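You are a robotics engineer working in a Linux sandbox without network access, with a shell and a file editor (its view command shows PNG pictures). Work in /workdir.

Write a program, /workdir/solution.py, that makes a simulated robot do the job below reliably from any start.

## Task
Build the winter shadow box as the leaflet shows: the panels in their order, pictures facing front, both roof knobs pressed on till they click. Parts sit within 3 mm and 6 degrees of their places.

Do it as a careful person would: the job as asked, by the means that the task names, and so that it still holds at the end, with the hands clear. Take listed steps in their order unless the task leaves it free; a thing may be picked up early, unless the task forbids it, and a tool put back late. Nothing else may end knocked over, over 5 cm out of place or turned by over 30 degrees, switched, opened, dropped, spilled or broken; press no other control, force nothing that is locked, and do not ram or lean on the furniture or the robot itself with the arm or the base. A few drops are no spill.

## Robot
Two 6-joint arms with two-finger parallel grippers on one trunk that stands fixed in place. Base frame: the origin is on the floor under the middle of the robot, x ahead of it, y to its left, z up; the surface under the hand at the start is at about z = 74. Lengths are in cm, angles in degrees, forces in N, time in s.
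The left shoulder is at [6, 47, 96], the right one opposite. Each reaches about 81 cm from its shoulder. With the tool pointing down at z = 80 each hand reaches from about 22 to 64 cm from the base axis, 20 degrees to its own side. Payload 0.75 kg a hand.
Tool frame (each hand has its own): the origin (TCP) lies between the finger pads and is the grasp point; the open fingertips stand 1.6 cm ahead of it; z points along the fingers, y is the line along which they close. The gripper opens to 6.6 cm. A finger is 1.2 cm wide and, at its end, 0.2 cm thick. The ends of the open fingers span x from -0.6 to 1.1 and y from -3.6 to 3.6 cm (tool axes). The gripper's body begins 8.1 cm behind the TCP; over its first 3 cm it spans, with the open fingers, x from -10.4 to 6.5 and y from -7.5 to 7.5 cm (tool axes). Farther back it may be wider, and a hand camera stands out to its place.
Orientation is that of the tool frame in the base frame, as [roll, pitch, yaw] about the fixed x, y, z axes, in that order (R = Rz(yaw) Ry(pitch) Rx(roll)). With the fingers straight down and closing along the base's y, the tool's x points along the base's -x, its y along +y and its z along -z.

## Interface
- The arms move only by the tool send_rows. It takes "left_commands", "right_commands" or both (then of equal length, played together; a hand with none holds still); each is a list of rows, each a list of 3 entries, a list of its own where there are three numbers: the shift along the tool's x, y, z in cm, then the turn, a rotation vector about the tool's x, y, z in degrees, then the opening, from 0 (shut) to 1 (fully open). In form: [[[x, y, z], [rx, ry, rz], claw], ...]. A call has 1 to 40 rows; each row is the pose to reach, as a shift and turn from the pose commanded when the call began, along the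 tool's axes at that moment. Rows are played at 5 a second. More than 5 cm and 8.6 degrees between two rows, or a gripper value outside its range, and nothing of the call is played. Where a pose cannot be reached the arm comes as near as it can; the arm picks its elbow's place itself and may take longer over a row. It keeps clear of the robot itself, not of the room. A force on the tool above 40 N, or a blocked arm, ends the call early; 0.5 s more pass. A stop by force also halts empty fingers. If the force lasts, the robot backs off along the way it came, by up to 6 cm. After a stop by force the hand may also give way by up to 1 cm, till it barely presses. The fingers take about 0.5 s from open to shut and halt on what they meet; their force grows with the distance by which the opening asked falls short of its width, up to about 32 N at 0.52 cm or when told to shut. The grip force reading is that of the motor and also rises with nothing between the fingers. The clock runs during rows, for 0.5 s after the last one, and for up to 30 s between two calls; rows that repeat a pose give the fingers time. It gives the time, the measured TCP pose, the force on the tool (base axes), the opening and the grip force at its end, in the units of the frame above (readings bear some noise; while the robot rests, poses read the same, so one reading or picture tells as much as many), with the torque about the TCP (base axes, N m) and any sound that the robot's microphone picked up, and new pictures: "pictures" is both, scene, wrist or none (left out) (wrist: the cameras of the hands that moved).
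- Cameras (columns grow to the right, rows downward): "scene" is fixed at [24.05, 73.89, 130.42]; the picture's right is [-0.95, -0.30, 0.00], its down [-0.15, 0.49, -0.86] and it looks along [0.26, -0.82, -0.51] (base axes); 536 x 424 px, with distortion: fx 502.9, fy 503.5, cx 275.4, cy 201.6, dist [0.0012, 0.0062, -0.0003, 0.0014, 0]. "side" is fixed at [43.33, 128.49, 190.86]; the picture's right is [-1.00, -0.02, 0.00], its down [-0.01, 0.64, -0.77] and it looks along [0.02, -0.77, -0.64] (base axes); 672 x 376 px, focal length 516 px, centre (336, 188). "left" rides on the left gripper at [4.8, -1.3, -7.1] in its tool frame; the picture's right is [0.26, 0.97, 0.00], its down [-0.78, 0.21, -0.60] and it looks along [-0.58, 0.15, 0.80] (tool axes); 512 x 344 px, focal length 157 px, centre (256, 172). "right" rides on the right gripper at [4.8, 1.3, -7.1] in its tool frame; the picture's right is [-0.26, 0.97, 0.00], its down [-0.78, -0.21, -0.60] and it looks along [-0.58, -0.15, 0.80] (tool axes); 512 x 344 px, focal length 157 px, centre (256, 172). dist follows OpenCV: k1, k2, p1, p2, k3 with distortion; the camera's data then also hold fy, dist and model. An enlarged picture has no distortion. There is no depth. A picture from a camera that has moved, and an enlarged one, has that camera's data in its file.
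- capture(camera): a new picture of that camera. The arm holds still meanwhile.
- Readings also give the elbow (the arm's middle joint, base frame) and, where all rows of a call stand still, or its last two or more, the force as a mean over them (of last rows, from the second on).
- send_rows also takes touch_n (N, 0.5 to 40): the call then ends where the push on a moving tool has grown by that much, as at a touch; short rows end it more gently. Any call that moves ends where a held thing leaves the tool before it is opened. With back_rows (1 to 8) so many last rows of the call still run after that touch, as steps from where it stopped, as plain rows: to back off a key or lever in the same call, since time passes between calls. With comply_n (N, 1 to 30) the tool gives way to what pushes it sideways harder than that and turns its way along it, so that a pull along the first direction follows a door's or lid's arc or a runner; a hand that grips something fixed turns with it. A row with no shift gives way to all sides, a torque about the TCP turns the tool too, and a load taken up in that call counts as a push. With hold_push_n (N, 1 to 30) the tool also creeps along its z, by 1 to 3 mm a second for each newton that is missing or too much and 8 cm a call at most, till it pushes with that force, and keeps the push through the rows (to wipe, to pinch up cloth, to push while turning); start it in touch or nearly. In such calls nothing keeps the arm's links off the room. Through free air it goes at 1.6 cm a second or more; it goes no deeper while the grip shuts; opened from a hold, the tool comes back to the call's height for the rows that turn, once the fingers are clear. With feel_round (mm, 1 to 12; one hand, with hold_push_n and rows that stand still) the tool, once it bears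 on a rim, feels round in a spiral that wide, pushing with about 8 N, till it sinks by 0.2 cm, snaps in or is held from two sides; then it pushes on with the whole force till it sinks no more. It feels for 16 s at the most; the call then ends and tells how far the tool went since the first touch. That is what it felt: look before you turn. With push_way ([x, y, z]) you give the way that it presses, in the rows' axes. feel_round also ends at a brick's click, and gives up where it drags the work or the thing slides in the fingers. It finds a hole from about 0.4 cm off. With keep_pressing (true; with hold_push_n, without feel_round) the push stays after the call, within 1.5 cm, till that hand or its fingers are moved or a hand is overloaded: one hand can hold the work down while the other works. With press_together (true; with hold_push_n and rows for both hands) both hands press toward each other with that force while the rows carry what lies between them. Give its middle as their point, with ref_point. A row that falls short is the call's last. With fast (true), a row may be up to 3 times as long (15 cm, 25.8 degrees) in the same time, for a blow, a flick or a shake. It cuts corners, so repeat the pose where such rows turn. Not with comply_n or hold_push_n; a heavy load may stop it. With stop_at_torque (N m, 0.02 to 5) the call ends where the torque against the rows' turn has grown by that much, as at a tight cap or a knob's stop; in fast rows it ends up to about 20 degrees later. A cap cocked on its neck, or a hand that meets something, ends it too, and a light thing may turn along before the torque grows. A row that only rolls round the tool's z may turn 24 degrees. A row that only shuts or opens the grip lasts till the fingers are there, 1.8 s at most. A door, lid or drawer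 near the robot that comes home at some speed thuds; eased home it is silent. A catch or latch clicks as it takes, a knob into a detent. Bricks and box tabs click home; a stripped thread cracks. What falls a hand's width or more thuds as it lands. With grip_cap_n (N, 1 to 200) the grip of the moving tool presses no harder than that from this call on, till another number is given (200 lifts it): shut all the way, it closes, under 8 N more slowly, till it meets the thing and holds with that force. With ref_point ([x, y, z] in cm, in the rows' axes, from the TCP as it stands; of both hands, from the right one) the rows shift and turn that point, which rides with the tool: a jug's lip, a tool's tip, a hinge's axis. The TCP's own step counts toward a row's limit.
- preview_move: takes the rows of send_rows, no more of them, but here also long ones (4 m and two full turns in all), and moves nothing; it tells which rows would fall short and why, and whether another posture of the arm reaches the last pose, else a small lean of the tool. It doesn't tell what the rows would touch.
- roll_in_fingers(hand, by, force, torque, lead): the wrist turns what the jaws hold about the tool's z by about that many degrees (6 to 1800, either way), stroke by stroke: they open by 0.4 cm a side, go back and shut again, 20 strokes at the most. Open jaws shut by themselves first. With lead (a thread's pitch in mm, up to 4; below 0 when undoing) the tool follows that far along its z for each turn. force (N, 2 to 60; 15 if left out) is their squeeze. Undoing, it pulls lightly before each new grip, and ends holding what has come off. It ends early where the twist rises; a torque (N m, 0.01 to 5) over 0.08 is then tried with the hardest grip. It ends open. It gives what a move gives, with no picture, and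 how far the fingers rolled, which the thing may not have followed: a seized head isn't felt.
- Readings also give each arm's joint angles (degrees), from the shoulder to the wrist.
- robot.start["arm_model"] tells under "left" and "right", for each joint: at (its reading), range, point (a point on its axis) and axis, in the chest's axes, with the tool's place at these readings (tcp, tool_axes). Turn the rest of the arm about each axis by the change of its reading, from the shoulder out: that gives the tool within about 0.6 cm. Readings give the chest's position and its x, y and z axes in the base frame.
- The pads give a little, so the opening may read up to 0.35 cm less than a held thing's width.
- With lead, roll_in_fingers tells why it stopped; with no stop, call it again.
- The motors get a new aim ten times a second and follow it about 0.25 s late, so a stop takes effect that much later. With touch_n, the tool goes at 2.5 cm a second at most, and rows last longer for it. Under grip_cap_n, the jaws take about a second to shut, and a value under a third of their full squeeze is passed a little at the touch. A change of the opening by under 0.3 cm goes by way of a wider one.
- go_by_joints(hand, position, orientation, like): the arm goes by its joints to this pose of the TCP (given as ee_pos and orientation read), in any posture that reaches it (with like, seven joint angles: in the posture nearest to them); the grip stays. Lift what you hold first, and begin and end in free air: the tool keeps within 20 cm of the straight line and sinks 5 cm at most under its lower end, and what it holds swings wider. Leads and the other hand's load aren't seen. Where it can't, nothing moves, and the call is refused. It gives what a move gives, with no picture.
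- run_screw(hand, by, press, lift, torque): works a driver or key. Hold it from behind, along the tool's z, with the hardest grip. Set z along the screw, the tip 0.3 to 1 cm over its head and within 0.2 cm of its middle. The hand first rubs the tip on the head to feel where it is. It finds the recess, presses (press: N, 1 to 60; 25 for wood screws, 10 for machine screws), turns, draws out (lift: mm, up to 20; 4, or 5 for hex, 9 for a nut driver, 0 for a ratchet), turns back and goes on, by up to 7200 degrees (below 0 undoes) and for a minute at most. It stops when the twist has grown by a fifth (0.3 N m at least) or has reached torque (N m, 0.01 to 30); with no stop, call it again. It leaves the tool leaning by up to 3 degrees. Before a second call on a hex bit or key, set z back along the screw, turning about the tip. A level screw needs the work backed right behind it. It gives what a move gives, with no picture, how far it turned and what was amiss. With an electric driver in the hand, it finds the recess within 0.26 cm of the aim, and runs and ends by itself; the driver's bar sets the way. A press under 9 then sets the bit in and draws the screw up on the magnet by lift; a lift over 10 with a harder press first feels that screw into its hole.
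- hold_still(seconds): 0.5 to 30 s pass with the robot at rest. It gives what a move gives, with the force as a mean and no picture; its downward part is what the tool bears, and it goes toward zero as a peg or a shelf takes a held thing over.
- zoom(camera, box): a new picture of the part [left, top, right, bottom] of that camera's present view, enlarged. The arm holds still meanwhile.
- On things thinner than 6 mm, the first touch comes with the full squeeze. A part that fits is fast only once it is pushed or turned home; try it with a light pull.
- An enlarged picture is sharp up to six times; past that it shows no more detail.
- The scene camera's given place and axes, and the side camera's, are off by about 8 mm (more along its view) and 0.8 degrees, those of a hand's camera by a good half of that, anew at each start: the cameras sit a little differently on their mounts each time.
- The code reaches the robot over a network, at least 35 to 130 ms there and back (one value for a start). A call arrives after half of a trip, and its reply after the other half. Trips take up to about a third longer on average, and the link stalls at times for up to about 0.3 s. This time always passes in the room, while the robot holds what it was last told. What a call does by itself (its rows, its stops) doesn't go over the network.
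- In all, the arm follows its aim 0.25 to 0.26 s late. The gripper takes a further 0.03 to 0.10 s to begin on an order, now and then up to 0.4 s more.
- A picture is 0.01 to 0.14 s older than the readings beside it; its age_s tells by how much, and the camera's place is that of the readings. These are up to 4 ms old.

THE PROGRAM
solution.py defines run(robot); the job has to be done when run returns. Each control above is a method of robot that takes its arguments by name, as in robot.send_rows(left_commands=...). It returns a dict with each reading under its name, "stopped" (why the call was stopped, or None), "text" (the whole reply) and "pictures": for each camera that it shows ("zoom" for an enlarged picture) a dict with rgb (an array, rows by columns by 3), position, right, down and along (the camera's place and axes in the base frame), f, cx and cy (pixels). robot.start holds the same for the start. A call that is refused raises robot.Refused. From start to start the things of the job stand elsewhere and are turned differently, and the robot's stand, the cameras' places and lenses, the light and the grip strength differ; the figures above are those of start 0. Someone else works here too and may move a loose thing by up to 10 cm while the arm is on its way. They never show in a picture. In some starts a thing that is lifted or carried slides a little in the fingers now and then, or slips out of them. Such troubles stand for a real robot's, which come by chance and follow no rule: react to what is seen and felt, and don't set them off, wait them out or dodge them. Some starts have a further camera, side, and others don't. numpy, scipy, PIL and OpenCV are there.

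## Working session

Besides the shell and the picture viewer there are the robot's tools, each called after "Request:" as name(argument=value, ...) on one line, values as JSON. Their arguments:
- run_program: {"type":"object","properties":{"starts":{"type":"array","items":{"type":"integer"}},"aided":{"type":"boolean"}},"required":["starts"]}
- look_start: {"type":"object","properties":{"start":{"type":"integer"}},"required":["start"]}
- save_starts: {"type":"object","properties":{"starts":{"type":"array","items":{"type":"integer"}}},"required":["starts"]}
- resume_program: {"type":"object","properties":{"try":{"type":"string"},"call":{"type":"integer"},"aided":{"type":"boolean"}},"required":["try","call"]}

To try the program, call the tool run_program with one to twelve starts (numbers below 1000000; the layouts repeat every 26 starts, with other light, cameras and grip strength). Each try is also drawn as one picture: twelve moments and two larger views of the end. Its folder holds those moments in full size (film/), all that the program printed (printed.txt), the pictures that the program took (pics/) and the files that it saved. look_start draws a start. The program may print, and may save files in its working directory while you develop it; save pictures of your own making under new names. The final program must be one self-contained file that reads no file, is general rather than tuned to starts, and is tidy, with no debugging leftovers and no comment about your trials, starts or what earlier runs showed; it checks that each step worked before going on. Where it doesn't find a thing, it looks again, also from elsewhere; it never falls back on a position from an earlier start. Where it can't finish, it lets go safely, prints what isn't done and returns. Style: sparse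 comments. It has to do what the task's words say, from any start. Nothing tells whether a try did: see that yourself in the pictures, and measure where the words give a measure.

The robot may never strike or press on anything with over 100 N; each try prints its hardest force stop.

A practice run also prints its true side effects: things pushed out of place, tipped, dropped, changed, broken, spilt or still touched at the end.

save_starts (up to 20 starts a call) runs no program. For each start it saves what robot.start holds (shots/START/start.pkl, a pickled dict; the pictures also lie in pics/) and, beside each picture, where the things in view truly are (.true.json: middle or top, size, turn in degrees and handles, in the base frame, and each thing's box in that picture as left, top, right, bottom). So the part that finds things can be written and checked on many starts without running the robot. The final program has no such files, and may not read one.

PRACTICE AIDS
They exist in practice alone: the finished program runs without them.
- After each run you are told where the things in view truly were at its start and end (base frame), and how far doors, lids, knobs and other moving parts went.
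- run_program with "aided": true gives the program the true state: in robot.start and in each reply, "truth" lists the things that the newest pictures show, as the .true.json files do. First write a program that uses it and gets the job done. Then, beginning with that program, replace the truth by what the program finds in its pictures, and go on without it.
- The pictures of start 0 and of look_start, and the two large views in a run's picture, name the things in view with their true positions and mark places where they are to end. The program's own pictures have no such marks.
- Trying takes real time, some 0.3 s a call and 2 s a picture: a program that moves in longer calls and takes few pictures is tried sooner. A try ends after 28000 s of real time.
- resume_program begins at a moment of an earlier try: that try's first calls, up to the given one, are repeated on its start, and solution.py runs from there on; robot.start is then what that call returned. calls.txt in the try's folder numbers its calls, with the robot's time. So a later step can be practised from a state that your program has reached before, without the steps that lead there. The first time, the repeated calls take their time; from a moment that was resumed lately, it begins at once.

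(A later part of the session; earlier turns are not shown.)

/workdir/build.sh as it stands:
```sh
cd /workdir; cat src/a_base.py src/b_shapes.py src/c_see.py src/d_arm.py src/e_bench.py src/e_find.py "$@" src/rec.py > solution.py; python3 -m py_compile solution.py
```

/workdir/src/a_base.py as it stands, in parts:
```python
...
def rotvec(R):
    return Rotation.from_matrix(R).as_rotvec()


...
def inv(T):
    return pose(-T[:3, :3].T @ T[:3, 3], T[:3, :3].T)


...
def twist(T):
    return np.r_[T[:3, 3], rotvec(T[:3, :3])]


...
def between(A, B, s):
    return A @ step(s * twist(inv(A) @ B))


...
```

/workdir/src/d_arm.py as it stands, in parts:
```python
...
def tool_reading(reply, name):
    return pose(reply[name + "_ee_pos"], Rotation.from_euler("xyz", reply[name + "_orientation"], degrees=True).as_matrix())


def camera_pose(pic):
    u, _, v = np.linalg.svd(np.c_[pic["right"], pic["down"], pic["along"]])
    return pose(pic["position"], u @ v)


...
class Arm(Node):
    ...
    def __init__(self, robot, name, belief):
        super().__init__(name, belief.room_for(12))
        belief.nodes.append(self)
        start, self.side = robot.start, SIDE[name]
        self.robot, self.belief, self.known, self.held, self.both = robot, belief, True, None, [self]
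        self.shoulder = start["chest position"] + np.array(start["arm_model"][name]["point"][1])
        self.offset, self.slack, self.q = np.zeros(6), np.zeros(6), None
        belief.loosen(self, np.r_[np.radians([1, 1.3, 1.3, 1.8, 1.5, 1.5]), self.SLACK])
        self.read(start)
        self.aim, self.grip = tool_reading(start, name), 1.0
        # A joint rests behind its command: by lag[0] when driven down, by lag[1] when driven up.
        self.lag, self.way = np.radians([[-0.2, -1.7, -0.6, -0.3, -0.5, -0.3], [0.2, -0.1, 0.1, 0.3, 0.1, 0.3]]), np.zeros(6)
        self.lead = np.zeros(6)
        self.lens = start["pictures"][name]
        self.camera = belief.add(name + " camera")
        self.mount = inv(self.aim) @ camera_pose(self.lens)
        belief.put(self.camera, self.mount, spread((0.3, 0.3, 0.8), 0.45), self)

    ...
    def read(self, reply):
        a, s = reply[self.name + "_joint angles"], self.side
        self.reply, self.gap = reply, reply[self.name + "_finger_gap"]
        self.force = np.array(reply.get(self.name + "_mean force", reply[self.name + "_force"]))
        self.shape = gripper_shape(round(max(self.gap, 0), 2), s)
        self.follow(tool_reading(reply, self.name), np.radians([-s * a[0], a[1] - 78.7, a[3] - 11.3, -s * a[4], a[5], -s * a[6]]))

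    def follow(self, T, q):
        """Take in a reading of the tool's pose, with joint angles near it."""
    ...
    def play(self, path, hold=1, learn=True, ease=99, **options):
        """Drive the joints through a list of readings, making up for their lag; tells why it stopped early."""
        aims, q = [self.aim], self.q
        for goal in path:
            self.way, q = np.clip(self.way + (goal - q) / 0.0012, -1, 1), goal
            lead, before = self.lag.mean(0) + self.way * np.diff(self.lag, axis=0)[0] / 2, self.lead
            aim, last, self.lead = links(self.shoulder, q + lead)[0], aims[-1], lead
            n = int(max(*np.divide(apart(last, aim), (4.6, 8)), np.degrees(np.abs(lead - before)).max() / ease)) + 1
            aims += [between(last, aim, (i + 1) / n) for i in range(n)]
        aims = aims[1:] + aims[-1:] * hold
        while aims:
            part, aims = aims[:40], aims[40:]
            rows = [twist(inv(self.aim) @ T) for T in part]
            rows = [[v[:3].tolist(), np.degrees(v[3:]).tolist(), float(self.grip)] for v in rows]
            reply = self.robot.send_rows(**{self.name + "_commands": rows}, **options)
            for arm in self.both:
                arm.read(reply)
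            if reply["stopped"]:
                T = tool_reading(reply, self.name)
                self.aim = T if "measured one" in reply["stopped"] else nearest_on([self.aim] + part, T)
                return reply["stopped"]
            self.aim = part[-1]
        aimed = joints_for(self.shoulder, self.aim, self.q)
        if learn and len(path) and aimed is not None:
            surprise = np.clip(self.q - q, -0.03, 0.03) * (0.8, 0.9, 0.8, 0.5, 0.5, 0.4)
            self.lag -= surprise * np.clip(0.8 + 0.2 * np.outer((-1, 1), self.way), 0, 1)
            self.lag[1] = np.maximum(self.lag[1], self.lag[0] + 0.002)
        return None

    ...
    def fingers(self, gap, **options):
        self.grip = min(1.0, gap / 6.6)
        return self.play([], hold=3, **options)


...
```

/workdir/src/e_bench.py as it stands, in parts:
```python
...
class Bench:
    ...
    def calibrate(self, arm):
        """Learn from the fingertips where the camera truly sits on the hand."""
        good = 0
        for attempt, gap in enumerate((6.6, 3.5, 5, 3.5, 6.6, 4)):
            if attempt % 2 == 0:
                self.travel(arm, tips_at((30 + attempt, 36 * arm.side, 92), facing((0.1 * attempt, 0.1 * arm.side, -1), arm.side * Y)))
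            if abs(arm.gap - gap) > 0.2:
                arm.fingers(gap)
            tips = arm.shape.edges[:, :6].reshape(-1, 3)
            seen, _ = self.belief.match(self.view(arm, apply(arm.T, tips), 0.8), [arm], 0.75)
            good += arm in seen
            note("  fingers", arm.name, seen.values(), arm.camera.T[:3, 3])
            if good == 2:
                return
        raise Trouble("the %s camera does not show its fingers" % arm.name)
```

```bash
cd /workdir && sed -n 250,470p src/f_job.py; cat src/rec.py src/x_exp2.py src/x_explore.py src/x_truth.py nn.sh
```

```text
        for vias in ([], [(gx, gy, yaw)], [(gx, y, yaw)], [(gx, y, yaw), (gx, gy, yaw)]):
            corners = np.array([start] + vias + [(gx, gy, yaw + turn)])
            way = np.concatenate([np.linspace(a, b, int(np.abs((b - a) / (2, 2, 8)).max()) + 2)[1:] for a, b in zip(corners, corners[1:])])
            way = [self.table.T @ pose((x, y, 0), rot(Z, yaw)) for x, y, yaw in way]
            rooms = [min(2.0, self.room(self.frame.shape, shifted(T, (0, 0, 1)), pts, False)) for T in way]
            ways.append((min(rooms) + np.mean(rooms) - 0.01 * len(way), way))
        note("frame way", [round(w[0], 2) for w in ways])
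        return max(ways, key=lambda w: w[0])[1]

    def clear_way(self, light):
        way = self.frame_way()
        swept = np.concatenate([apply(T, self.frame.shape.skin[::7]) for T in way])
        end = apply(way[-1], self.frame.shape.skin)
        gaps = [np.linalg.norm(pts[:, :2] - light.world()[:2, 3], axis=1).min() for pts in (swept, end)]
        if light.parent is not self.table or gaps[0] < 4.5 or gaps[1] < 7:
            self.park(light, round_grips(0.75, 6.2), swept)

    def carry_frame(self):
        """Take the frame as far along its way as one grip allows."""
        frame, way, reach = self.frame, self.frame_way(), {}
        pts = self.obstacles(None, [frame])

        def use(arm, grip):
            q, worst, count = arm.joints(frame.world() @ grip.tool), 0, 0
            for T in way:
                q = arm.joints(shifted(T, (0, 0, 2.5)) @ grip.tool, q, 8)
                if q is None or strain(q) > 5 or self.room(gripper_shape(2, arm.side), shifted(T, (0, 0, 1)) @ grip.tool, pts) < 0.8:
                    break
                worst, count = max(worst, strain(q)), count + 1
            while count and not self.fits(arm, way[count - 1] @ grip.tool, grip.gap, pts, 0.5, 8):
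                count -= 1
            reach[arm, grip] = count
            return worst + 20 * (1 - count / len(way)) + 4 * (count < len(way)) if count else None

        choice = self.choose(frame, frame_grips(), use)
        if not choice:
            raise Trouble("the frame cannot be reached")
        arm, way, start = choice[0], way[:reach[choice]], frame.world()
        note("carry", len(way), way[-1][:2, 3].round(), round(yaw_of(way[-1])))
        self.take(frame, *choice)
        tool, lag = inv(frame.T), arm.lag.copy()
        high = [pose((*T[:2, 3], self.table.T[2, 3] + 2.2), rot(Z, yaw_of(T))) @ tool for T in [start] + way]
        try:
            for part in [high[:1]] * 3 + [high[i:i + 4] for i in range(1, len(high), 4)]:
                for _ in range(2):
                    if not arm.glide(*part, pace=1):
                        break
                    part = part[-1:]
                arm.feel()
                note(" carried", twist(inv(part[-1] @ frame.T) @ frame.world()) * np.r_[1, 1, 1, 57, 57, 57], arm.force, arm.gap)
        finally:
            T = frame.world()
            self.lay(frame, *T[:2, 3], yaw_of(T), 0.8, 3)
            arm.glide(frame.world() @ tool, pace=0.5, learn=False)
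            arm.lag = lag
            arm.glide(frame.world() @ tool, learn=False)
            self.let_go(arm, 4.6)
        self.sight(arm, frame)
        note("frame", truly(self, frame))

    def place_frame(self):
        """Bring the frame to where both arms can work on it, with its front to the robot."""
        for _ in range(7):
            x, y, yaw = np.subtract((*self.frame.T[:2, 3], yaw_of(self.frame.T)), self.work_place())
            if -2 < x < 1 and abs(y) < 2.5 and abs(wrap(yaw)) < 6 and self.on_mat(corners_of(self.frame)).max() < -0.1:
                return
            self.carry_frame()
        raise Trouble("the frame does not get to the work place")

    def over(self, thing, grips, places, gap, up, angles):
        """Fetch a thing and hold it above the best of its places; gives the arm and that place."""
        def use(arm, grip):
            return self.landing(arm, thing, grip.snug, min(gap, grip.gap), self.frame, places)[0]

        arm = self.fetch(thing, grips, use)
        if not arm and thing is not self.roof:
            self.park(thing, grips, corners_of(self.frame))
            arm = self.fetch(thing, grips, use)
        place = arm and self.landing(arm, thing, inv(thing.T), round(min(gap, arm.gap + 1.2), 1), self.frame, places)[1]
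        if place is None:
            raise Trouble("the %s cannot be brought to its place" % thing.name)
        self.travel(arm, self.frame.world() @ shifted(place, (0, 0, up)) @ inv(thing.T))
        self.watch(arm, place[:3, 3] + (0, 0, 1), angles)
        return arm, place

    def sink(self, arm, place, start, keys, within, pts):
        """Lower a held thing into its place from a height; tells how far it stays above it."""
        self.align(arm, shifted(place, (0, 0, start)), keys, within, pts)
        self.bring(arm, shifted(place, (0, 0, -0.15)), pace=0.3, learn=False)
        note("sunk", self.miss(arm.held, place, keys).ravel(), arm.force)
        return self.miss(arm.held, place, keys)[:, 2].max()

    def seat_light(self, light, ring):
        arm, place = self.over(light, round_grips(0.75, 6.2), turns((*ring, FLOOR), 24), 4.9, 3.5, ((35, 35), (25, 35), (35, 50), (20, 50)))
        scene, keys = box_round((*ring, 3.5), (6, 5, 3)), np.zeros((1, 3))
        self.sink(arm, place, 0.85, keys, (0.06, 0.06, 0.2), scene)
        self.slide(arm)
        self.check(arm, light, scene)
        note("seen", self.miss(light, place, keys).ravel(), truly(self, light), truly(self, self.frame))
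        if self.miss(light, place, keys)[0, 2] > 0.25:
            arm.press(8, 5, feel_round=4)
            note("felt", self.miss(light, place, keys).ravel())
        self.let_go(arm, 4.9)
        self.belief.put(light, place, spread(0.2, (3, 3, 0)), self.frame)
        self.check(arm, light, scene)
        note("placed", twist(inv(place) @ light.T) * np.r_[1, 1, 1, 57, 57, 57], truly(self, light))

    def insert(self, panel, y):
        frame, pts = self.frame, self.obstacles(None, [panel])

        def at(height):
            return pose((0, y, height))

        def lowest(arm, tool):
            shape = gripper_shape(1.1, arm.side)
            return next((h for h in np.arange(FLOOR + 0.2, 7, 0.3) if self.room(shape, frame.world() @ at(h) @ tool, pts) > 0.4), None)

        def use(arm, grip):
            qs = [arm.joints(frame.world() @ at(h) @ grip.snug, spare=7) for h in (FLOOR, PEG_TOP + 2)]
            h = None if any(q is None for q in qs) else lowest(arm, grip.snug)
            return h and (h - FLOOR) / 2 + max(map(strain, qs))

        arm = self.fetch(panel, panel_grips(), use, 3.5)
        if not arm:
            raise Trouble("the %s cannot be reached" % panel.name)
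        side = np.sign(panel.T[2, 0]) * -1

        def corner(x, depth, tilt):
            return pose((side * x, y, WALL_TOP - depth), rot(Y, side * tilt)) @ pose((-side * 6.4, 0, 0))

        self.travel(arm, frame.world() @ corner(6.2, -3.5, 5) @ inv(panel.T))
        self.watch(arm, (0, y, 16), ((40, 30), (40, 42), (-40, 30), (-40, 42), (25, 35), (-25, 35), (25, 50)))
        feet, scene = np.array([(side * 6.4, 0, 0), (-side * 6.4, 0, 0), (0, 0, 10)]), box_round((0, y, 16.5), (7.7, 3, 8.5))
        self.slide(arm)
        self.belief.loosen(panel, spread(0.1, 1))
        self.check(arm, panel, scene)
        note("in hand", apply(inv(panel.T), TIPS), truly(self, panel))
        self.bring(arm, corner(6.2, -2.2, 5))
        self.bring(arm, corner(6.2, -0.6, 5), pace=0.8)
        self.align(arm, corner(6.2, -0.6, 5), feet, np.array([(0.1, 0.1, 0.2)] * 2 + [(0.3, 0.25, 0.3)]), scene)

        # One corner enters first and leans on its wall, which brings the other inside the far wall.
        for places in ((corner(6.2, 0.75, 5), corner(6.58, 0.8, 5)), (corner(6.52, 1.6, 4), corner(6.4, 2.4, 1.5))):
            self.bring(arm, *places, pace=0.3, learn=False)
            miss = self.miss(panel, places[-1], feet)
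            note("enter", miss.ravel(), arm.force)
            if miss[:2, 2].max() > 0.55:
                raise Trouble("the %s does not enter its groove" % panel.name)
        self.slide(arm)
        self.belief.loosen(frame, spread((0.15, 0.1, 0), (0, 0, 0.5)))
        self.check(arm, panel, scene)
        miss = self.miss(panel, at(WALL_TOP - 2.3), feet)
        note("entered", miss.ravel(), truly(self, panel))
        if (np.abs(miss[:2]) > (0.5, 0.5, 1.1)).any():
            raise Trouble("the %s is not in its groove" % panel.name)
        h = lowest(arm, inv(panel.T))
        self.bring(arm, at(WALL_TOP - 3.2), at(h), pace=0.8, learn=False)
        note("down", h, self.miss(panel, at(h), feet).ravel(), arm.force)
        self.let_go(arm, 1.1)
        self.belief.put(panel, at(FLOOR), spread((0.05, 0.02, 0.7), (0.1, 0.3, 0.1)), frame)
        self.belief.loosen(frame, spread((0.3, 0.3, 0), (0, 0, 1.5)))
        self.check(arm, panel, box_round((0, y, 9), (7.7, 5, 4.5)))
        note("seated", panel.T[:3, 3], truly(self, panel), truly(self, frame))

    def lay_roof(self):
        roof = self.roof
        arm, place = self.over(roof, roof_grips(), turns((0, PEGS[0][1], WALL_TOP), 2), 6.6, 4.5, ((35, 40), (-35, 40), (20, 50), (-20, 50)))
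        scene, keys = box_round((0, PEGS[0][1], 12), (8, 7, 4)), np.array([(x, 0, 0) for x, _ in PEGS])
        self.sink(arm, place, PEG_TOP - WALL_TOP + 0.4, keys, (0.08, 0.08, 0.2), scene)
        self.slide(arm)
        self.check(arm, roof, scene)
        note("seen", self.miss(roof, place, keys).ravel(), truly(self, roof), truly(self, self.frame))
        if self.miss(roof, place, keys)[:, 2].max() > 0.9:
            raise Trouble("the roof does not go on its pegs")
        self.let_go(arm, min(6.6, arm.gap + 2))
        self.belief.put(roof, place, spread((0.1, 0.1, 0.4), (2, 2, 0.5)), self.frame)
        self.check(arm, roof, scene)
        note("placed", twist(inv(place) @ roof.T) * np.r_[1, 1, 1, 57, 57, 57], truly(self, roof))

    def press_knob(self, knob, peg):
        arm, place = self.over(knob, round_grips(0.5, 4.2), turns((*peg, WALL_TOP + ROOF_THICK), 24), 3.5, 4, ((35, 25), (-35, 25), (20, 35), (-20, 35)))
        scene, keys = box_round((*peg, 12.5), (5, 5, 3)), np.zeros((1, 3))
        self.sink(arm, place, PEG_TOP - WALL_TOP - ROOF_THICK + 0.35, keys, (0.06, 0.06, 0.15), scene)
        self.slide(arm)
        self.check(arm, knob, scene)
        note("seen", self.miss(knob, place, keys).ravel(), truly(self, knob), truly(self, self.frame))
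        if self.miss(knob, place, keys)[0, 2] > 0.95:
            arm.press(8, 5, feel_round=4)
            note("felt", self.miss(knob, place, keys).ravel())
        for force in (10, 18, 26):
            arm.press(force, 15)
            note("pressed", force, self.miss(knob, place, keys).ravel(), arm.force)
            if "click" in arm.reply["text"]:
                break
        self.let_go(arm, 3.5)
        self.belief.put(knob, place, spread((0.1, 0.1, 0.3), (2, 2, 0)), self.frame)
        self.check(arm, knob, scene)
        note("placed", twist(inv(place) @ knob.T) * np.r_[1, 1, 1, 57, 57, 57], truly(self, knob), np.degrees(arm.lag).ravel())

    def recover(self):
        for arm in self.arms:
            if arm.held and arm.gap > 0.06:
                arm.glide(shifted(arm.T, (0, 0, 3)), pace=0.6, learn=False)
            else:
                self.let_go(arm, min(6.6, arm.gap + 2))

    def persist(self, step, *args):
        for attempt in range(3):
            try:
                return step(*args)
            except Trouble as trouble:
                note("TROUBLE", trouble)
                if attempt == 2:
                    raise
                self.recover()

import pickle as _pk, time as _tm, traceback as _tb, os as _os
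np.set_printoptions(precision=2, suppress=True, linewidth=200)
_out = open('notes.txt', 'w'); _st = {'call': 0, 't': 0, 'n': 0}
def note(*a): print('[%d %.0fs]' % (_st['call'], _st['t']), *a, file=_out, flush=True)
_fit = Belief.fit
def _fit2(self, view, things):
    b = _fit(self, view, things)
    if getattr(self, 'quiet', 0): return b
    im = np.ascontiguousarray(view.rgb[..., ::-1])
    if b:
        for u, w, k in zip(b['S']['uv'], b['fit'], b['S']['kind']):
            if k != LINE: cv2.circle(im, tuple(np.round(u * 8).astype(int).tolist()), 7, (0, 255, 0) if w > .3 else (255, 0, 255), -1, cv2.LINE_AA, 3)
    cv2.putText(im, '%d %s' % (_st['call'], view.camera.name[:5]), (4, 14), 0, .5, (0, 0, 255), 2)
    cv2.imwrite('o%04d.jpg' % _st['call'], im); return b
Belief.fit = _fit2
class _Rec:
    def __init__(s, r):
        s._r = r; s.start = r.start; s.Refused = r.Refused; s.log = [('start', {}, s._pack(r.start))]
    def _pack(s, d):
        d = dict(d); d['pictures'] = {k: {**v, 'rgb': cv2.imencode('.png', v['rgb'])[1]} for k, v in d.get('pictures', {}).items()}
        return d
    def __getattr__(s, n):
        f = getattr(s._r, n)
        def g(**k):
            _st['call'] += 1
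            try: d = f(**k)
            except s._r.Refused as e:
                s.log.append((n, k, 'REFUSED ' + str(e))); note('REFUSED', e); raise
            _st['t'] = d.get('time', _st['t'])
            if d.get('truth'): _st['truth'] = d['truth']
            if d.get('stopped'): note('STOP', d['stopped'][:150])
            for key in d:
                if 'sound' in key or 'hear' in key: note('SOUND', key, d[key])
            s.log.append((n, k, s._pack(d))); return d
        return g
_run = run
def run(robot):
    r = _Rec(robot); t = _tm.process_time(); w = _tm.time()
    try: _run(r)
    except Exception: open('trace.txt','w').write(_tb.format_exc()); print(_tb.format_exc()[-700:])
    finally:
        _pk.dump(r.log, open('log.pkl', 'wb')); print('cpu %.0f wall %.0f' % (_tm.process_time() - t, _tm.time() - w))
def truly(b, node):
    T = _st.get('truth') or []
    key = {'tea light': 'light', 'frame': 'frame', 'roof': 'roof board'}.get(node.name, node.name)
    c = corners_of(node); mid = apply(node.world(), (0, 0, node.shape.corners[..., 2].max() / 2))
    return 'est', mid, round(yaw_of(node.world()), 1), 'true', [(t['centre'], t['yaw'], t['tilt']) for t in T if key in t['name']]
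def checkpoint(b):
    N = b.belief.nodes
    def plain(n): return {k: ('node', N.index(v)) if isinstance(v, Node) else v for k, v in vars(n).items() if k not in ('robot', 'belief', 'both', 'shape', 'lens', 'reply')}
    _pk.dump(([plain(n) for n in N], b.belief.P), open('ck%d.pkl' % _st['call'], 'wb')); note('CHECKPOINT')
def restore(b, S, call):
    N = b.belief.nodes; _st['call'] = call
    for n, d in zip(N, S[0]):
        for k, v in d.items(): setattr(n, k, N[v[1]] if isinstance(v, tuple) and v and isinstance(v[0], str) and v[0] == 'node' else v)
    b.belief.P = S[1]
    for a in b.arms: a.read(b.robot.start)
def run(robot):
    b=Job(robot); B=b.belief; rng=np.random.default_rng(1)
    from_truth(b,robot.start['truth'])
    for arm in b.arms: b.calibrate(arm)
    arm=b.right; out={}
    def err(G): return apply(arm.T,TIPS)-apply(G,TIPS)
    for name,G0 in (('far',tips_at((27.4,7,87),facing((.1,.27,-.96),Y))),('near',tips_at((30,-2,97),facing((0,.57,-.82),Y)))):
        b.travel(arm,shifted(G0,(0,0,3))); arm.glide(G0); arm.glide(G0)
        for scheme in ('jump','ease.3','ease.12','uni.4','uni.2'):
            E=[]
            for i in range(7):
                G=shifted(G0,rng.uniform(-.15,.15,3))
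                if scheme=='jump': arm.glide(G)
                elif scheme[0]=='e': arm.glide(G,ease=float(scheme[4:]))
                else:
                    q=arm.joints(G,arm.q); d=q-arm.joints(shifted(G,(0,0,1)),arm.q); d=np.sign(d)*np.maximum(np.abs(d),np.radians(.35))
                    arm.play([q-d],learn=False,hold=0); n=int(1/float(scheme[3:]))+1
                    arm.play([q-d*s for s in np.linspace(1,0,n+1)[1:]],ease=.3)
                E.append(err(G)); note(name,scheme,E[-1],np.degrees(arm.q-arm.joints(G,arm.q)))
            note('SERVO',name,scheme,np.sqrt(np.mean(np.square(E[1:]),0)))
    b.aside(arm)
    for arm in b.arms:
        b.travel(arm,b.viewpoint((55,12*arm.side,78),(33,22*arm.side,116),-X))
        b.look(arm,[(42,-5*arm.side,75),(66,30*arm.side,80)],3)
    k=int(abs(robot.start['left_ee_pos'][0])*100)
    for i,(name,ask) in enumerate((('fir',24),('cottage',-24),('sky',32),('mountain',-16),('arch',36),('snowman',-24),('tower',24))):
        P=b.panels[PANELS.index(name)]; arm=b.left if ask>0 else b.right; side=-arm.side
        cap=(10,16,200)[(i+k)%3]; z=(8.9,8.1)[(i+k//3)%2]
        g=Grip(0,(side*5.3,0,z),0 if side<0 else 180,55,3.4,ask); g.cap=cap
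        try:
            b.take(P,arm,g); T0=arm.T.copy(); hist=[(0,arm.gap)]
            for h in np.arange(.5,4.6,.4):
                st=arm.glide(shifted(T0,(0,0,h)),pace=.2,ease=.5); hist.append((round(arm.T[2,3]-T0[2,3],1),arm.gap))
                if st or arm.gap<.3 and hist[-1][0]>2.2: break
            arm.fingers(0,grip_cap_n=200); arm.glide(shifted(T0,(0,0,4))); robot.capture(camera='side')
            t=[t for t in _st['truth'] if name in t['name']]; e=apply(P.world(),(0,0,5))
            note('ASKEW',name,ask,'cap',cap,'z',z,' '.join('%.1f:%.2f'%x for x in hist),'end',arm.gap,t and (np.array(t[0]['centre'])-e,round(wrap(t[0]['yaw']-yaw_of(P.world()))),t[0]['tilt']))
            if arm.gap>.06: b.travel(arm,tips_at((36,42*arm.side,92),arm.T[:3,:3]@np.eye(3) if 0 else facing((.3,0,-1),X)))
        except Trouble as e: note('TROUBLE',name,e)
        arm.fingers(3); arm.held=None; P.known=False; arm.glide(shifted(arm.T,(0,0,4)))
def run(robot):
    b=Job(robot); B=b.belief
    from_truth(b,robot.start['truth'])
    for arm in b.arms: b.calibrate(arm)
    for arm in b.arms:
        b.travel(arm,b.viewpoint((55,12*arm.side,78),(33,22*arm.side,116),-X))
        b.look(arm,[(42,-5*arm.side,75),(66,30*arm.side,80)],3)
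        b.travel(arm,b.viewpoint((55,5*arm.side,78),(40,28*arm.side,108),Z))
        b.look(arm,corners_of(b.frame),3)
    checkpoint(b)
    for l in b.lights: b.persist(b.clear_way,l)
    b.persist(b.place_frame); checkpoint(b)
    yaw=[t['yaw'] for t in robot.start['truth'] if 'roof board' in t['name']][0]
    def go(f,*a):
        try: b.persist(f,*a)
        except Trouble as e:
            print('FAILED',f.__name__,e)
            if any(a.held for a in b.arms): raise
        checkpoint(b)
    if MODE(yaw)&1:
        for l,r in zip(b.lights,RINGS): go(b.seat_light,l,r)
    if MODE(yaw)&2:
        for p,y in zip(b.panels,GROOVES): go(b.insert,p,y)
    if MODE(yaw)&4:
        go(b.lay_roof)
        for k,p in zip(b.knobs,PEGS): go(b.press_knob,k,p)
def MODE(yaw): return 7

def from_truth(b, T):
    B=b.belief; L=list(b.lights); K=list(b.knobs)
    if not any('kit board' in t['name'] for t in T):
        c={t['name'].split()[0]:np.array(t['centre']) for t in T if 'panel' in t['name']}
        d=c['mountain']-c['arch']; yaw=math.degrees(math.atan2(d[1],d[0])); m=(c['mountain']+c['arch'])/2-rot(Z,yaw)@(0,4,0)
        T=T+[dict(name='kit board',centre=(m[0],m[1],75.1),yaw=yaw)]
    for t in sorted(T,key=lambda t:'kit board' not in t['name']):
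        n=t['name']; c=np.array(t['centre'])-(0,0,74)
        def P(dz): return pose(c-(0,0,dz),rot(Z,t['yaw']))
        if 'kit board' in n: B.put(b.board,P(.5),spread((.5,.5,0),(0,0,1)),b.table)
        elif 'frame' in n: b.lay(b.frame,*c[:2],t['yaw'],.5,2)
        elif 'panel' in n:
            l=(inv(b.board.T)@P(5))[:2,3]; s=min(SLOTS,key=lambda s:np.linalg.norm(s-l))
            B.put(b.panels[PANELS.index(n.split()[0])],pose(s+(0,)),spread((.15,.05,0.02),(2.5,.1,.4)),b.board)
        elif 'roof board' in n: b.lay(b.roof,*c[:2],t['yaw'],.5,2)
        elif 'light' in n: b.lay(L.pop(),*c[:2],0,.5,0)
        elif 'knob' in n: b.lay(K.pop(),*c[:2],0,.5,0)
# compact notes: sh nn.sh run [from call] [to call]
awk -v a=${2:-0} -v b=${3:-99999} '{c=substr($1,2)+0; if(c>=a&&c<=b) print}' runs/$1/notes.txt | sed -E "s/np.float64//g; s/ panel//g; s/ camera//; s/'//g; s/array//g; s/stopped in //; s/\(the readings.*//; s/ [0-9]+s\]/]/; s/[][(),]/ /g; s/: 0\./ ./g; s/([ -])0\.([0-9])/\1.\2/g; s/([0-9]\.[0-9][0-9])[0-9]+/\1/g; s/  */ /g" | cut -c1-${W:-200}
```

```bash
cd /workdir && ls runs | tr '\n' ' ' && cat > v/mt.py <<'E'
import pickle,sys,numpy as np,glob
exec(open('src/a_base.py').read())
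exec('def tool_reading'+open('src/d_arm.py').read().split('def tool_reading')[1].split('class Trouble')[0])
np.set_printoptions(precision=3,suppress=True,linewidth=200)
M={'left':[],'right':[]}
for i in range(40):
    s=pickle.load(open(f'shots/{i}/start.pkl','rb'))
    for h in M: M[h].append(inv(tool_reading(s,h))@camera_pose(s['pictures'][h]))
for h in M:
    v=np.array([np.r_[m[:3,3],np.degrees(rotvec(M[h][0][:3,:3].T@m[:3,:3]))] for m in M[h]]); print(h,v.mean(0),v.std(0)); print(v[:4])
print({k:v for k,v in s['pictures']['left'].items() if k!='rgb'})
for r in sorted(glob.glob('runs/011*'))[:3]:
    L=pickle.load(open(r+'/log.pkl','rb')); last=None; out={'left':[],'right':[]}
    s=L[0][2]
    m0={h:inv(tool_reading(s,h))@camera_pose(s['pictures'][h]) for h in M}
    for n,k,d in L:
        if isinstance(d,str): continue
        if n in('zoom','capture'):
            h=k['camera']; p=list(d['pictures'].values())[0]
            m=inv(tool_reading(last,h))@camera_pose(p)
            out[h].append(np.r_[twist(m@inv(m0[h]))*np.r_[1,1,1,57,57,57],d.get('time',0)-last['time']]); z=d
        elif 'left_ee_pos' in d: last=d
    for h in out:
        o=np.array(out[h]); print(r,h,m0[h][:3,3],np.median(o,0),o.std(0)); print(o[:5])
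print([k for k in z if k!='pictures'],z['text'][:600]); print({k:v for k,v in p.items() if k!='rgb'})
E
python3 v/mt.py
```

```text
002_start1 004_start0 005_start13 005_start19 005_start24 005_start8 006_start0 006_start19 007_start19 008_start2 009_start2 010_start2 010_start3 010_start4 011_start11 011_start16 011_start21 011_start22 011_start3 011_start5 011_start52 011_start8 left [ 4.799 -1.283 -7.07   0.048  0.094  0.113] [0.069 0.048 0.029 0.053 0.063 0.059]
[[ 4.892 -1.356 -7.072  0.     0.     0.   ]
 [ 4.777 -1.234 -7.06   0.051  0.134  0.065]
 [ 4.727 -1.268 -7.087  0.082  0.141  0.157]
 [ 4.72  -1.246 -7.101  0.017  0.1    0.09 ]]
right [ 4.783  1.258 -6.927  0.029  0.038  0.066] [0.079 0.048 0.07  0.061 0.066 0.062]
[[ 4.854  1.236 -6.938  0.     0.     0.   ]
 [ 4.738  1.318 -6.97   0.063  0.046  0.076]
 [ 4.724  1.278 -6.947  0.099  0.064  0.172]
 [ 4.744  1.298 -6.937 -0.068  0.037  0.031]]
{'position': array([ 22.52,   8.85, 114.22]), 'right': array([-0.255,  0.967,  0.011]), 'down': array([0.778, 0.199, 0.596]), 'along': array([ 0.574,  0.16 , -0.803]), 'f': 156.7, 'cx': 256.0, 'cy': 172.0, 'age_s': 0.108}
runs/011_start11 left [ 4.702 -1.278 -7.081] [   0.054   -0.056    0.002    0.132   -0.056   -0.048 -257.5  ] [  0.06    0.065   0.045   0.05    0.055   0.03  126.464]
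[[  0.133   0.046   0.013   0.093   0.065  -0.051  -4.1  ]
 [  0.134   0.088   0.027   0.071   0.01   -0.01   -6.1  ]
 [  0.021   0.021   0.013   0.047  -0.042  -0.058 -16.6  ]
 [  0.125  -0.106   0.051   0.163  -0.014  -0.02  -22.8  ]
 [  0.209  -0.029   0.022   0.123  -0.028  -0.06  -51.6  ]]
runs/011_start11 right [ 4.718  1.252 -6.916] [   0.003    0.078   -0.044    0.073    0.018    0.014 -222.1  ] [  0.1     0.066   0.065   0.044   0.043   0.033 118.168]
[[  0.067  -0.075  -0.016   0.082  -0.026   0.059 -10.2  ]
 [  0.076  -0.087  -0.014   0.137  -0.028   0.015 -12.   ]
 [  0.064  -0.06   -0.021   0.011   0.012   0.092 -28.1  ]
 [ -0.018   0.083  -0.028   0.133   0.072   0.056 -34.2  ]
 [  0.096   0.118  -0.022   0.041   0.104   0.011 -80.7  ]]
runs/011_start16 left [ 4.989 -1.245 -6.931] [  -0.01    -0.108   -0.023    0.094   -0.07    -0.036 -197.6  ] [ 0.079  0.057  0.033  0.038  0.051  0.039 97.44 ]
[[  0.089  -0.045   0.02    0.081   0.034  -0.006  -4.1  ]
 [  0.113  -0.045   0.016   0.156  -0.039   0.007  -6.   ]
 [ -0.01    0.018   0.029   0.042  -0.012  -0.036 -16.5  ]
 [ -0.027  -0.196  -0.047   0.062  -0.113   0.009 -22.6  ]
 [  0.077  -0.182  -0.005   0.112  -0.03   -0.041 -99.8  ]]
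runs/011_start16 right [ 4.736  1.308 -6.919] [  -0.05     0.038   -0.073    0.087   -0.056    0.057 -193.85 ] [  0.072   0.05    0.035   0.055   0.029   0.022 105.875]
[[  0.003  -0.077  -0.018  -0.001  -0.062   0.001 -10.1  ]
 [ -0.     -0.073  -0.026   0.025  -0.085   0.062 -11.9  ]
 [  0.089   0.001  -0.008   0.029  -0.049   0.065 -27.9  ]
 [  0.03   -0.042  -0.015   0.18   -0.121   0.079 -33.9  ]
 [  0.096   0.014  -0.007   0.014  -0.078   0.03  -46.   ]]
runs/011_start21 left [ 4.797 -1.228 -7.066] [  0.028  -0.049  -0.018   0.09    0.019   0.051 -38.3  ] [ 0.048  0.06   0.025  0.061  0.055  0.028 26.824]
[[  0.08   -0.046  -0.016   0.121   0.03    0.03   -4.2  ]
 [  0.067  -0.052  -0.01    0.082   0.005   0.029  -6.1  ]
 [ -0.037   0.013  -0.029   0.098   0.024   0.078 -16.9  ]
 [ -0.055  -0.105  -0.073  -0.014  -0.125   0.041 -23.1  ]
 [  0.021  -0.122  -0.02    0.178   0.015   0.062 -53.5  ]]
runs/011_start21 right [ 4.776  1.328 -6.959] [  0.075  -0.098  -0.005   0.044   0.044   0.023 -35.3  ] [ 0.052  0.035  0.018  0.048  0.05   0.017 39.235]
[[ -0.037  -0.098  -0.024   0.027  -0.032   0.011 -10.3  ]
 [ -0.036  -0.097  -0.024   0.016  -0.03    0.024 -12.3  ]
 [  0.088  -0.033  -0.      0.044  -0.001   0.001 -29.3  ]
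 [  0.028  -0.054  -0.012  -0.003   0.109   0.023 -35.3  ]
 [  0.083  -0.141  -0.005   0.057   0.044   0.027 -87.7  ]]
['stopped', 'text', '3.20 times; it has an f, cx and cy of its own', 'truth'] 3.20 times; it has an f, cx and cy of its own
{'position': array([38.97,  0.07, 89.06]), 'right': array([ 0.471, -0.881,  0.054]), 'down': array([-0.759, -0.372,  0.534]), 'along': array([-0.45 , -0.293, -0.844]), 'f': 500.8, 'cx': 269.7, 'cy': 355.5, 'age_s': 0.042}
```

```bash
cd /workdir && cat > v/mt2.py <<'E'
import pickle,sys,numpy as np,glob,os
exec(open('src/a_base.py').read())
exec('def tool_reading'+open('src/d_arm.py').read().split('def tool_reading')[1].split('class Trouble')[0])
np.set_printoptions(precision=3,suppress=True,linewidth=200)
for r in sorted(glob.glob('runs/00[2-7]*')):
    if not os.path.exists(r+'/log.pkl'): continue
    L=pickle.load(open(r+'/log.pkl','rb')); out={'left':[],'right':[]}
    for e in L:
        d=e[-1]
        if isinstance(d,dict) and 'left_ee_pos' in d:
            for h in out:
                if h in d.get('pictures',{}): 
                    m=inv(tool_reading(d,h))@camera_pose(d['pictures'][h]); out[h].append(m)
    for h in out:
        if len(out[h])>1:
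            v=np.array([np.r_[m[:3,3],np.degrees(rotvec(out[h][0][:3,:3].T@m[:3,:3]))] for m in out[h]]); print(r,h,len(v),v[0,:3],v[1:].mean(0),v[1:].std(0))
E
python3 v/mt2.py
```

```text
runs/007_start19 left 6 [ 4.879 -1.234 -7.082] [ 4.867 -1.29  -7.121  0.037  0.015  0.076] [0.02  0.031 0.018 0.028 0.032 0.027]
runs/007_start19 right 7 [ 4.86   1.342 -6.927] [ 4.896  1.329 -6.951  0.027 -0.026 -0.045] [0.039 0.02  0.025 0.038 0.02  0.047]
```

```bash
cd /workdir && python3 - <<'E'
import re
p='src/d_arm.py'; s=open(p).read()
s=s.replace('''        self.offset, self.slack, self.q = np.zeros(6), np.zeros(6), None
''','''        self.offset, self.slack, self.q = np.zeros(6), np.zeros(6), None
        self.mount, self.mount_readings = np.eye(4), 0
''')
s=s.replace('''        self.mount = inv(self.aim) @ camera_pose(self.lens)
''','')
s=s.replace('''        self.follow(tool_reading(reply, self.name), np.radians([-s * a[0], a[1] - 78.7, a[3] - 11.3, -s * a[4], a[5], -s * a[6]]))
''','''        T = tool_reading(reply, self.name)
        self.follow(T, np.radians([-s * a[0], a[1] - 78.7, a[3] - 11.3, -s * a[4], a[5], -s * a[6]]))
        if self.name in (reply.get("pictures") or {}):
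            self.mount_readings += 1
            self.mount = between(self.mount, inv(T) @ camera_pose(reply["pictures"][self.name]), 1 / self.mount_readings)
''')
open(p,'w').write(s)
p='src/e_bench.py'; s=open(p).read()
s=s.replace('''            if abs(arm.gap - gap) > 0.2:
                arm.fingers(gap)
''','''            for _ in range(2):
                arm.fingers(gap, pictures="wrist")
''')
open(p,'w').write(s)
E
sh build.sh src/f_job.py src/x_truth.py src/x_exp2.py; cat fake.py | head -60; python3 tab.py | head -30
```

```text
# kinematic dry run without pictures: checks the planning code
import pickle,sys,os,numpy as np,time
D='/tmp/dry'+sys.argv[1]; os.makedirs(D,exist_ok=True)
from tab import truth
st=int(sys.argv[1]); start=pickle.load(open(f'shots/{st}/start.pkl','rb')); start['truth']=truth(st)
src=open('solution.py').read(); os.chdir(D); G={}; exec(src,G); globals().update({k:v for k,v in G.items() if not k.startswith('__')})
class Fake:
    class Refused(Exception): pass
    def __init__(s):
        s.start=start; s.r={k:v for k,v in start.items() if k!='truth'}; s.r['pictures']={}; s.C={h:tool_reading(start,h) for h in SIDE}; s.q={h:None for h in SIDE}
    def send_rows(s,**k):
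        for h,sd in SIDE.items():
            rows=k.get(h+'_commands')
            if not rows: continue
            assert len(rows)<=40; prev=np.eye(4)
            for a in rows:
                T=step(np.r_[a[0],np.radians(a[1])]); d=apart(prev,T); assert d[0]<5 and d[1]<8.6,d; prev=T
            s.C[h]=T=s.C[h]@prev; q=joints_for(np.array([6,47*sd,96.]),T,np.array([-.7*sd,-1,1,0,1,0])); q=np.degrees(q)
            s.r=dict(s.r); s.r[h+'_ee_pos']=T[:3,3].tolist(); s.r[h+'_orientation']=Rotation.from_matrix(T[:3,:3]).as_euler('xyz',degrees=True).tolist()
            s.r[h+'_joint angles']=[-sd*q[0],q[1]+78.7,0,q[2]+11.3,-sd*q[3],q[4],-sd*q[5]]; s.r[h+'_finger_gap']=6.6*a[2] or G.get('W',.13);s.r['text']='time: click'; s.r['time']+=.2*len(rows)+.5
        return s.r
    def capture(s,**k): return s.r
G['Bench'].calibrate=lambda s,a:None
G['Bench'].look=lambda s,a,p=None,m=1:{n:1 for n in s.things}
_take=G['Hands'].take
def take(s,t,a,g):
    G['W']={'frame':1.78,'tea light':3.6,'knob':1.7,'roof':1.45 if g.gap<6 else 5.55}.get(t.name,.13); _take(s,t,a,g)
G['Hands'].take=take
G['run'](Fake())
print(''.join(l.replace('array','').replace('np.float64','').replace(' ','').replace('\n','')[:170]+'\n' for l in open('notes.txt') if any(w in l for w in sys.argv[2:])))
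 0 slot(56,-2,-90,z74.0) groo(57,-2,-90) roof(52,-40,83) batt(53,33) batt(30,26) roof(45,-21) roof(45,-29)  True []
 1 slot(55,-2,-90,z74.0) groo(57,-2,-90) roof(66,-43,162) batt(36,-2) batt(56,31) roof(44,-20) roof(43,-29)  True []
 2 slot(56,-2,-90,z74.0) groo(57,-2,-90) roof(60,-40,-178) batt(54,25) batt(41,23) roof(45,-21) roof(45,-29)  True []
 3 slot(55,-1,-91,z74.0) groo(57,-1,-91) roof(62,-40,-120) batt(41,36) batt(53,34) roof(44,-20) roof(44,-30)  True []
 4 slot(56,-2,-90,z74.0) groo(57,-2,-90) roof(62,-43,-114) batt(54,36) batt(63,26) roof(45,-21) roof(45,-29)  True []
 5 slot(55,-15,-91,z74.0) groo(50,-15,89) roof(56,-56,139) batt(41,18) batt(69,-8) roof(46,-36) roof(44,-43)  True []
 6 groo(57,1,-88) roof(59,-34,23) batt(41,-0) batt(39,24) roof(45,-18) roof(46,-26)  True ['folded blue t-shirt', 'folded blue t-shirt']
 7 slot(56,-2,-90,z74.0) groo(57,-2,-90) roof(65,-36,176) batt(41,17) batt(36,24) roof(45,-21) roof(47,-29)  True []
 8 slot(56,-2,-90,z74.0) groo(38,-6,47) roof(66,-42,-64) batt(44,27) batt(66,30) roof(45,-21) roof(45,-29)  True []
 9 slot(56,-2,-90,z74.0) groo(57,-2,-90) roof(65,-40,167) batt(59,36) batt(35,13) roof(44,-23) roof(45,-29)  True []
10 slot(56,-2,-91,z74.0) groo(57,-2,-91) roof(51,-41,-5) batt(43,2) batt(62,26) roof(45,-21) roof(45,-31)  True ['folded blue t-shirt', 'folded blue t-shirt']
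11 slot(56,-7,-90,z74.0) groo(62,-7,-84) roof(69,-45,85) batt(41,-4) batt(30,5) roof(45,-27) roof(45,-34)  True []
12 slot(56,-7,-91,z74.0) groo(57,-7,-91) roof(63,-47,53) batt(48,31) batt(68,25) roof(45,-27) roof(45,-34)  True []
13 slot(56,-2,-90,z74.0) groo(57,-2,-90) roof(65,-42,170) batt(38,9) batt(42,34) roof(45,-21) roof(44,-31)  True []
14 slot(56,-12,-90,z74.0) groo(57,-12,-90) roof(63,-48,-79) batt(42,19) batt(53,33) roof(45,-31) roof(45,-39)  True []
15 groo(44,-11,-81) roof(58,-45,16) batt(52,21) batt(63,37) roof(50,-28) roof(50,-32)  True ['folded blue t-shirt', 'folded blue t-shirt']
16 slot(60,-7,-90,z74.0) groo(45,-11,99) roof(65,-45,-80) batt(55,34) batt(48,33) roof(50,-26) roof(50,-34)  True ['folded blue t-shirt', 'folded blue t-shirt']
17 slot(55,-7,-89,z74.0) groo(49,-8,-94) roof(60,-43,-103) batt(43,33) batt(52,30) roof(44,-26) roof(46,-35)  True []
18 slot(56,-2,-90,z74.0) groo(37,-6,82) roof(71,-35,169) batt(59,30) batt(50,38) roof(45,-21) roof(45,-29)  True []
19 slot(56,-2,-90,z74.0) groo(39,-5,-71) roof(70,-37,-3) batt(39,13) batt(38,27) roof(44,-20) roof(45,-29)  True []
20 slot(56,-2,-90,z74.0) groo(57,-2,-90) roof(63,-40,115) batt(37,13) batt(46,38) roof(45,-21) roof(45,-29)  True []
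21 slot(56,-2,-90,z74.0) groo(57,-2,-90) roof(59,-38,-103) batt(36,-3) batt(35,5) roof(45,-21) roof(45,-29)  True []
22 slot(56,-2,-90,z74.0) groo(38,-6,1) roof(64,-42,-166) batt(44,29) batt(65,35) roof(45,-21) roof(45,-29)  True []
23 slot(60,-4,-89,z74.0) groo(39,-7,94) roof(57,-44,159) batt(52,30) batt(72,30) roof(51,-22) roof(50,-32)  True []
24 slot(56,-6,-90,z74.0) groo(38,-8,-14) roof(63,-48,-171) batt(39,16) batt(58,32) roof(45,-25) roof(45,-33)  True []
25 slot(56,-8,-90,z74.0) groo(48,-8,87) roof(70,-44,78) batt(43,26) batt(58,19) roof(45,-28) roof(45,-35)  True []
26 slot(56,-2,-90,z74.0) groo(57,-2,-90) roof(52,-40,83) batt(53,33) batt(30,26) roof(45,-21) roof(45,-29)  True []
27 slot(55,-2,-90,z74.0) groo(57,-2,-90) roof(66,-43,162) batt(36,-2) batt(56,31) roof(44,-20) roof(43,-29)  True []
28 slot(56,-2,-90,z74.0) groo(57,-2,-90) roof(60,-40,-178) batt(54,25) batt(41,23) roof(45,-21) roof(45,-29)  True []
29 slot(55,-1,-91,z74.0) groo(57,-1,-91) roof(62,-40,-120) batt(41,36) batt(53,34) roof(44,-20) roof(43,-30)  True []
```

Request:
run_program(starts=[2,3,4,13], aided=true)

```text
start 2: the program ran to its end; ended at 538 s after 252 calls; force stops 0; side effects: none; picture: runs/012_start2/film.png
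truly, at the start (base frame, cm): grooved frame middle [57.1, -2.0, 81.3], turned -90.0 degrees; arch panel middle [59.7, 15.2, 79.6], turned -90.0 degrees; snowman panel middle [66.3, -19.2, 79.6], turned -90.0 degrees; fir panel middle [45.5, 15.2, 79.6], turned -90.0 degrees; cottage panel middle [52.5, -19.2, 79.6], turned -90.0 degrees; tower panel middle [66.5, 15.2, 79.6], turned -90.0 degrees; mountain panel middle [59.5, -19.2, 79.6], turned -90.0 degrees; sky panel middle [52.3, 15.2, 79.6], turned -90.0 degrees; roof board middle [60.1, -39.7, 75.7], turned -178.0 degrees; battery tea light middle [53.8, 25.3, 76.4], turned -114.0 degrees; battery tea light middle [40.7, 22.9, 76.4], turned 102.0 degrees; roof knob middle [45.0, -21.0, 75.6], turned 90.0 degrees; roof knob middle [45.0, -29.0, 75.6], turned 90.0 degrees; slotted kit board middle [55.5, -2.0, 75.1], turned -90.0 degrees
truly, at the end (base frame, cm): grooved frame middle [57.0, -1.8, 81.3], turned -90.0 degrees; arch panel middle [33.6, 50.7, 74.5], turned -19.0 degrees; snowman panel middle [31.7, -47.8, 74.1], turned 176.0 degrees; fir panel middle [30.6, 47.2, 74.1], turned -2.0 degrees; cottage panel middle [33.4, -36.7, 74.1], turned -179.0 degrees; tower panel middle [66.7, 15.4, 79.6], turned -90.0 degrees; mountain panel middle [33.9, -37.0, 74.4], turned -179.0 degrees; sky panel middle [27.7, 47.3, 74.4], turned 7.0 degrees; roof board middle [60.1, -39.5, 75.7], turned -178.0 degrees; battery tea light middle [53.7, 25.4, 76.4], turned -114.0 degrees; battery tea light middle [40.6, 23.0, 76.4], turned 103.0 degrees; roof knob middle [45.0, -20.9, 75.6], turned 90.0 degrees; roof knob middle [45.0, -28.9, 75.6], turned 90.0 degrees; slotted kit board middle [55.4, -1.8, 75.1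], turned -90.0 degrees; shadow box leaflet middle [83.0, -2.0, 87.3], turned -90.0 degrees
cpu 17 wall 577

start 3: the program ran to its end; ended at 549 s after 268 calls; force stops 0; side effects: none; picture: runs/012_start3/film.png
truly, at the start (base frame, cm): grooved frame middle [56.8, -1.2, 81.3], turned -91.0 degrees; arch panel middle [59.7, 15.9, 79.6], turned -91.0 degrees; snowman panel middle [65.8, -18.6, 79.6], turned -91.0 degrees; fir panel middle [45.5, 16.1, 79.6], turned -91.0 degrees; cottage panel middle [52.0, -18.4, 79.6], turned -91.0 degrees; tower panel middle [66.5, 15.8, 79.6], turned -91.0 degrees; mountain panel middle [59.0, -18.5, 79.6], turned -91.0 degrees; sky panel middle [52.3, 16.0, 79.6], turned -91.0 degrees; roof board middle [61.9, -40.1, 75.7], turned -120.0 degrees; battery tea light middle [41.2, 35.6, 76.4], turned -139.0 degrees; battery tea light middle [53.1, 34.5, 76.4], turned -172.0 degrees; roof knob middle [44.5, -20.1, 75.6], turned 89.0 degrees; roof knob middle [43.5, -29.8, 75.6], turned 133.0 degrees; slotted kit board middle [55.2, -1.2, 75.1], turned -91.0 degrees
truly, at the end (base frame, cm): grooved frame middle [57.0, -1.4, 81.3], turned -91.0 degrees; arch panel middle [59.3, 15.6, 79.6], turned -91.0 degrees; snowman panel middle [30.9, -47.1, 74.4], turned -179.0 degrees; fir panel middle [32.7, 47.6, 74.1], turned -1.0 degrees; cottage panel middle [44.6, -26.8, 75.7], turned -98.0 degrees; tower panel middle [32.5, 46.5, 74.6], turned -1.0 degrees; mountain panel middle [32.5, -47.4, 74.1], turned -180.0 degrees; sky panel middle [31.8, 47.3, 74.4], turned -1.0 degrees; roof board middle [61.9, -40.3, 75.7], turned -120.0 degrees; battery tea light middle [41.5, 35.4, 76.4], turned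 -139.0 degrees; battery tea light middle [53.4, 34.3, 76.4], turned -172.0 degrees; roof knob middle [44.3, -20.2, 75.6], turned 90.0 degrees; roof knob middle [42.9, -29.8, 75.6], turned 132.0 degrees
cpu 17 wall 596

start 4: the program ran to its end; ended at 515 s after 247 calls; force stops 0; side effects: none; picture: runs/012_start4/film.png
truly, at the start (base frame, cm): grooved frame middle [57.1, -2.0, 81.3], turned -90.0 degrees; arch panel middle [59.7, 15.2, 79.6], turned -90.0 degrees; snowman panel middle [66.3, -19.2, 79.6], turned -90.0 degrees; fir panel middle [45.5, 15.2, 79.6], turned -90.0 degrees; cottage panel middle [52.5, -19.2, 79.6], turned -90.0 degrees; tower panel middle [66.5, 15.2, 79.6], turned -90.0 degrees; mountain panel middle [59.5, -19.2, 79.6], turned -90.0 degrees; sky panel middle [52.3, 15.2, 79.6], turned -90.0 degrees; roof board middle [62.4, -42.8, 75.6], turned -114.0 degrees; battery tea light middle [54.1, 36.1, 76.4], turned -65.0 degrees; battery tea light middle [62.6, 26.5, 76.4], turned 148.0 degrees; roof knob middle [45.0, -21.0, 75.6], turned 90.0 degrees; roof knob middle [45.0, -29.0, 75.6], turned 90.0 degrees; slotted kit board middle [55.5, -2.0, 75.1], turned -90.0 degrees
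truly, at the end (base frame, cm): grooved frame middle [56.9, -1.8, 81.3], turned -90.0 degrees; arch panel middle [62.9, 17.3, 81.2], turned -58.0 degrees; snowman panel middle [31.7, -47.2, 74.4], turned -179.0 degrees; fir panel middle [31.7, 47.1, 74.1], turned 1.0 degrees; cottage panel middle [33.6, -47.6, 74.1], turned -180.0 degrees; tower panel middle [66.6, 15.5, 79.6], turned -90.0 degrees; mountain panel middle [33.2, -36.6, 74.1], turned -179.0 degrees; sky panel middle [28.1, 48.3, 74.4], turned -2.0 degrees; roof board middle [62.2, -42.7, 75.6], turned -115.0 degrees; battery tea light middle [54.0, 36.3, 76.4], turned -65.0 degrees; battery tea light middle [62.5, 26.7, 76.4], turned 148.0 degrees; roof knob middle [44.8, -20.8, 75.6], turned 90.0 degrees; roof knob middle [44.8, -28.8, 75.6], turned 90.0 degrees; shadow box leaflet middle [82.9, -0.5, 87.3], turned -89.0 degrees; slotted kit board middle [55.3, -1.8, 75.1], turned -90.0 degrees
cpu 17 wall 540

start 13: the program ran to its end; ended at 551 s after 263 calls; force stops 0; side effects: none; picture: runs/012_start13/film.png
truly, at the start (base frame, cm): grooved frame middle [57.1, -2.0, 81.3], turned -90.0 degrees; arch panel middle [59.7, 15.2, 79.6], turned -90.0 degrees; snowman panel middle [66.3, -19.2, 79.6], turned -90.0 degrees; fir panel middle [45.5, 15.2, 79.6], turned -90.0 degrees; cottage panel middle [52.5, -19.2, 79.6], turned -90.0 degrees; tower panel middle [66.5, 15.2, 79.6], turned -90.0 degrees; mountain panel middle [59.5, -19.2, 79.6], turned -90.0 degrees; sky panel middle [52.3, 15.2, 79.6], turned -90.0 degrees; roof board middle [64.9, -42.0, 75.7], turned 170.0 degrees; battery tea light middle [37.7, 8.7, 75.8], turned -40.0 degrees; battery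 tea light middle [42.2, 33.7, 76.4], turned -99.0 degrees; roof knob middle [45.0, -21.0, 75.6], turned 90.0 degrees; roof knob middle [44.0, -31.0, 75.6], turned 178.0 degrees; slotted kit board middle [55.5, -2.0, 75.1], turned -90.0 degrees
truly, at the end (base frame, cm): grooved frame middle [56.9, -2.0, 81.3], turned -90.0 degrees; arch panel middle [59.5, 15.3, 79.6], turned -90.0 degrees; snowman panel middle [31.8, -46.9, 74.4], turned -179.0 degrees; fir panel middle [33.6, 36.5, 74.1], turned -1.0 degrees; cottage panel middle [30.3, -47.2, 74.1], turned -179.0 degrees; tower panel middle [33.7, 42.0, 79.0], turned 0.0 degrees; mountain panel middle [33.5, -36.4, 74.1], turned -179.0 degrees; sky panel middle [31.3, 47.6, 74.1], turned -2.0 degrees; roof board middle [64.9, -41.9, 75.7], turned 171.0 degrees; battery tea light middle [37.7, 8.7, 75.8], turned -40.0 degrees; battery tea light middle [41.8, 33.7, 76.4], turned -98.0 degrees; roof knob middle [44.9, -21.0, 75.6], turned 90.0 degrees; roof knob middle [43.9, -31.0, 75.6], turned 179.0 degrees
cpu 17 wall 588
```

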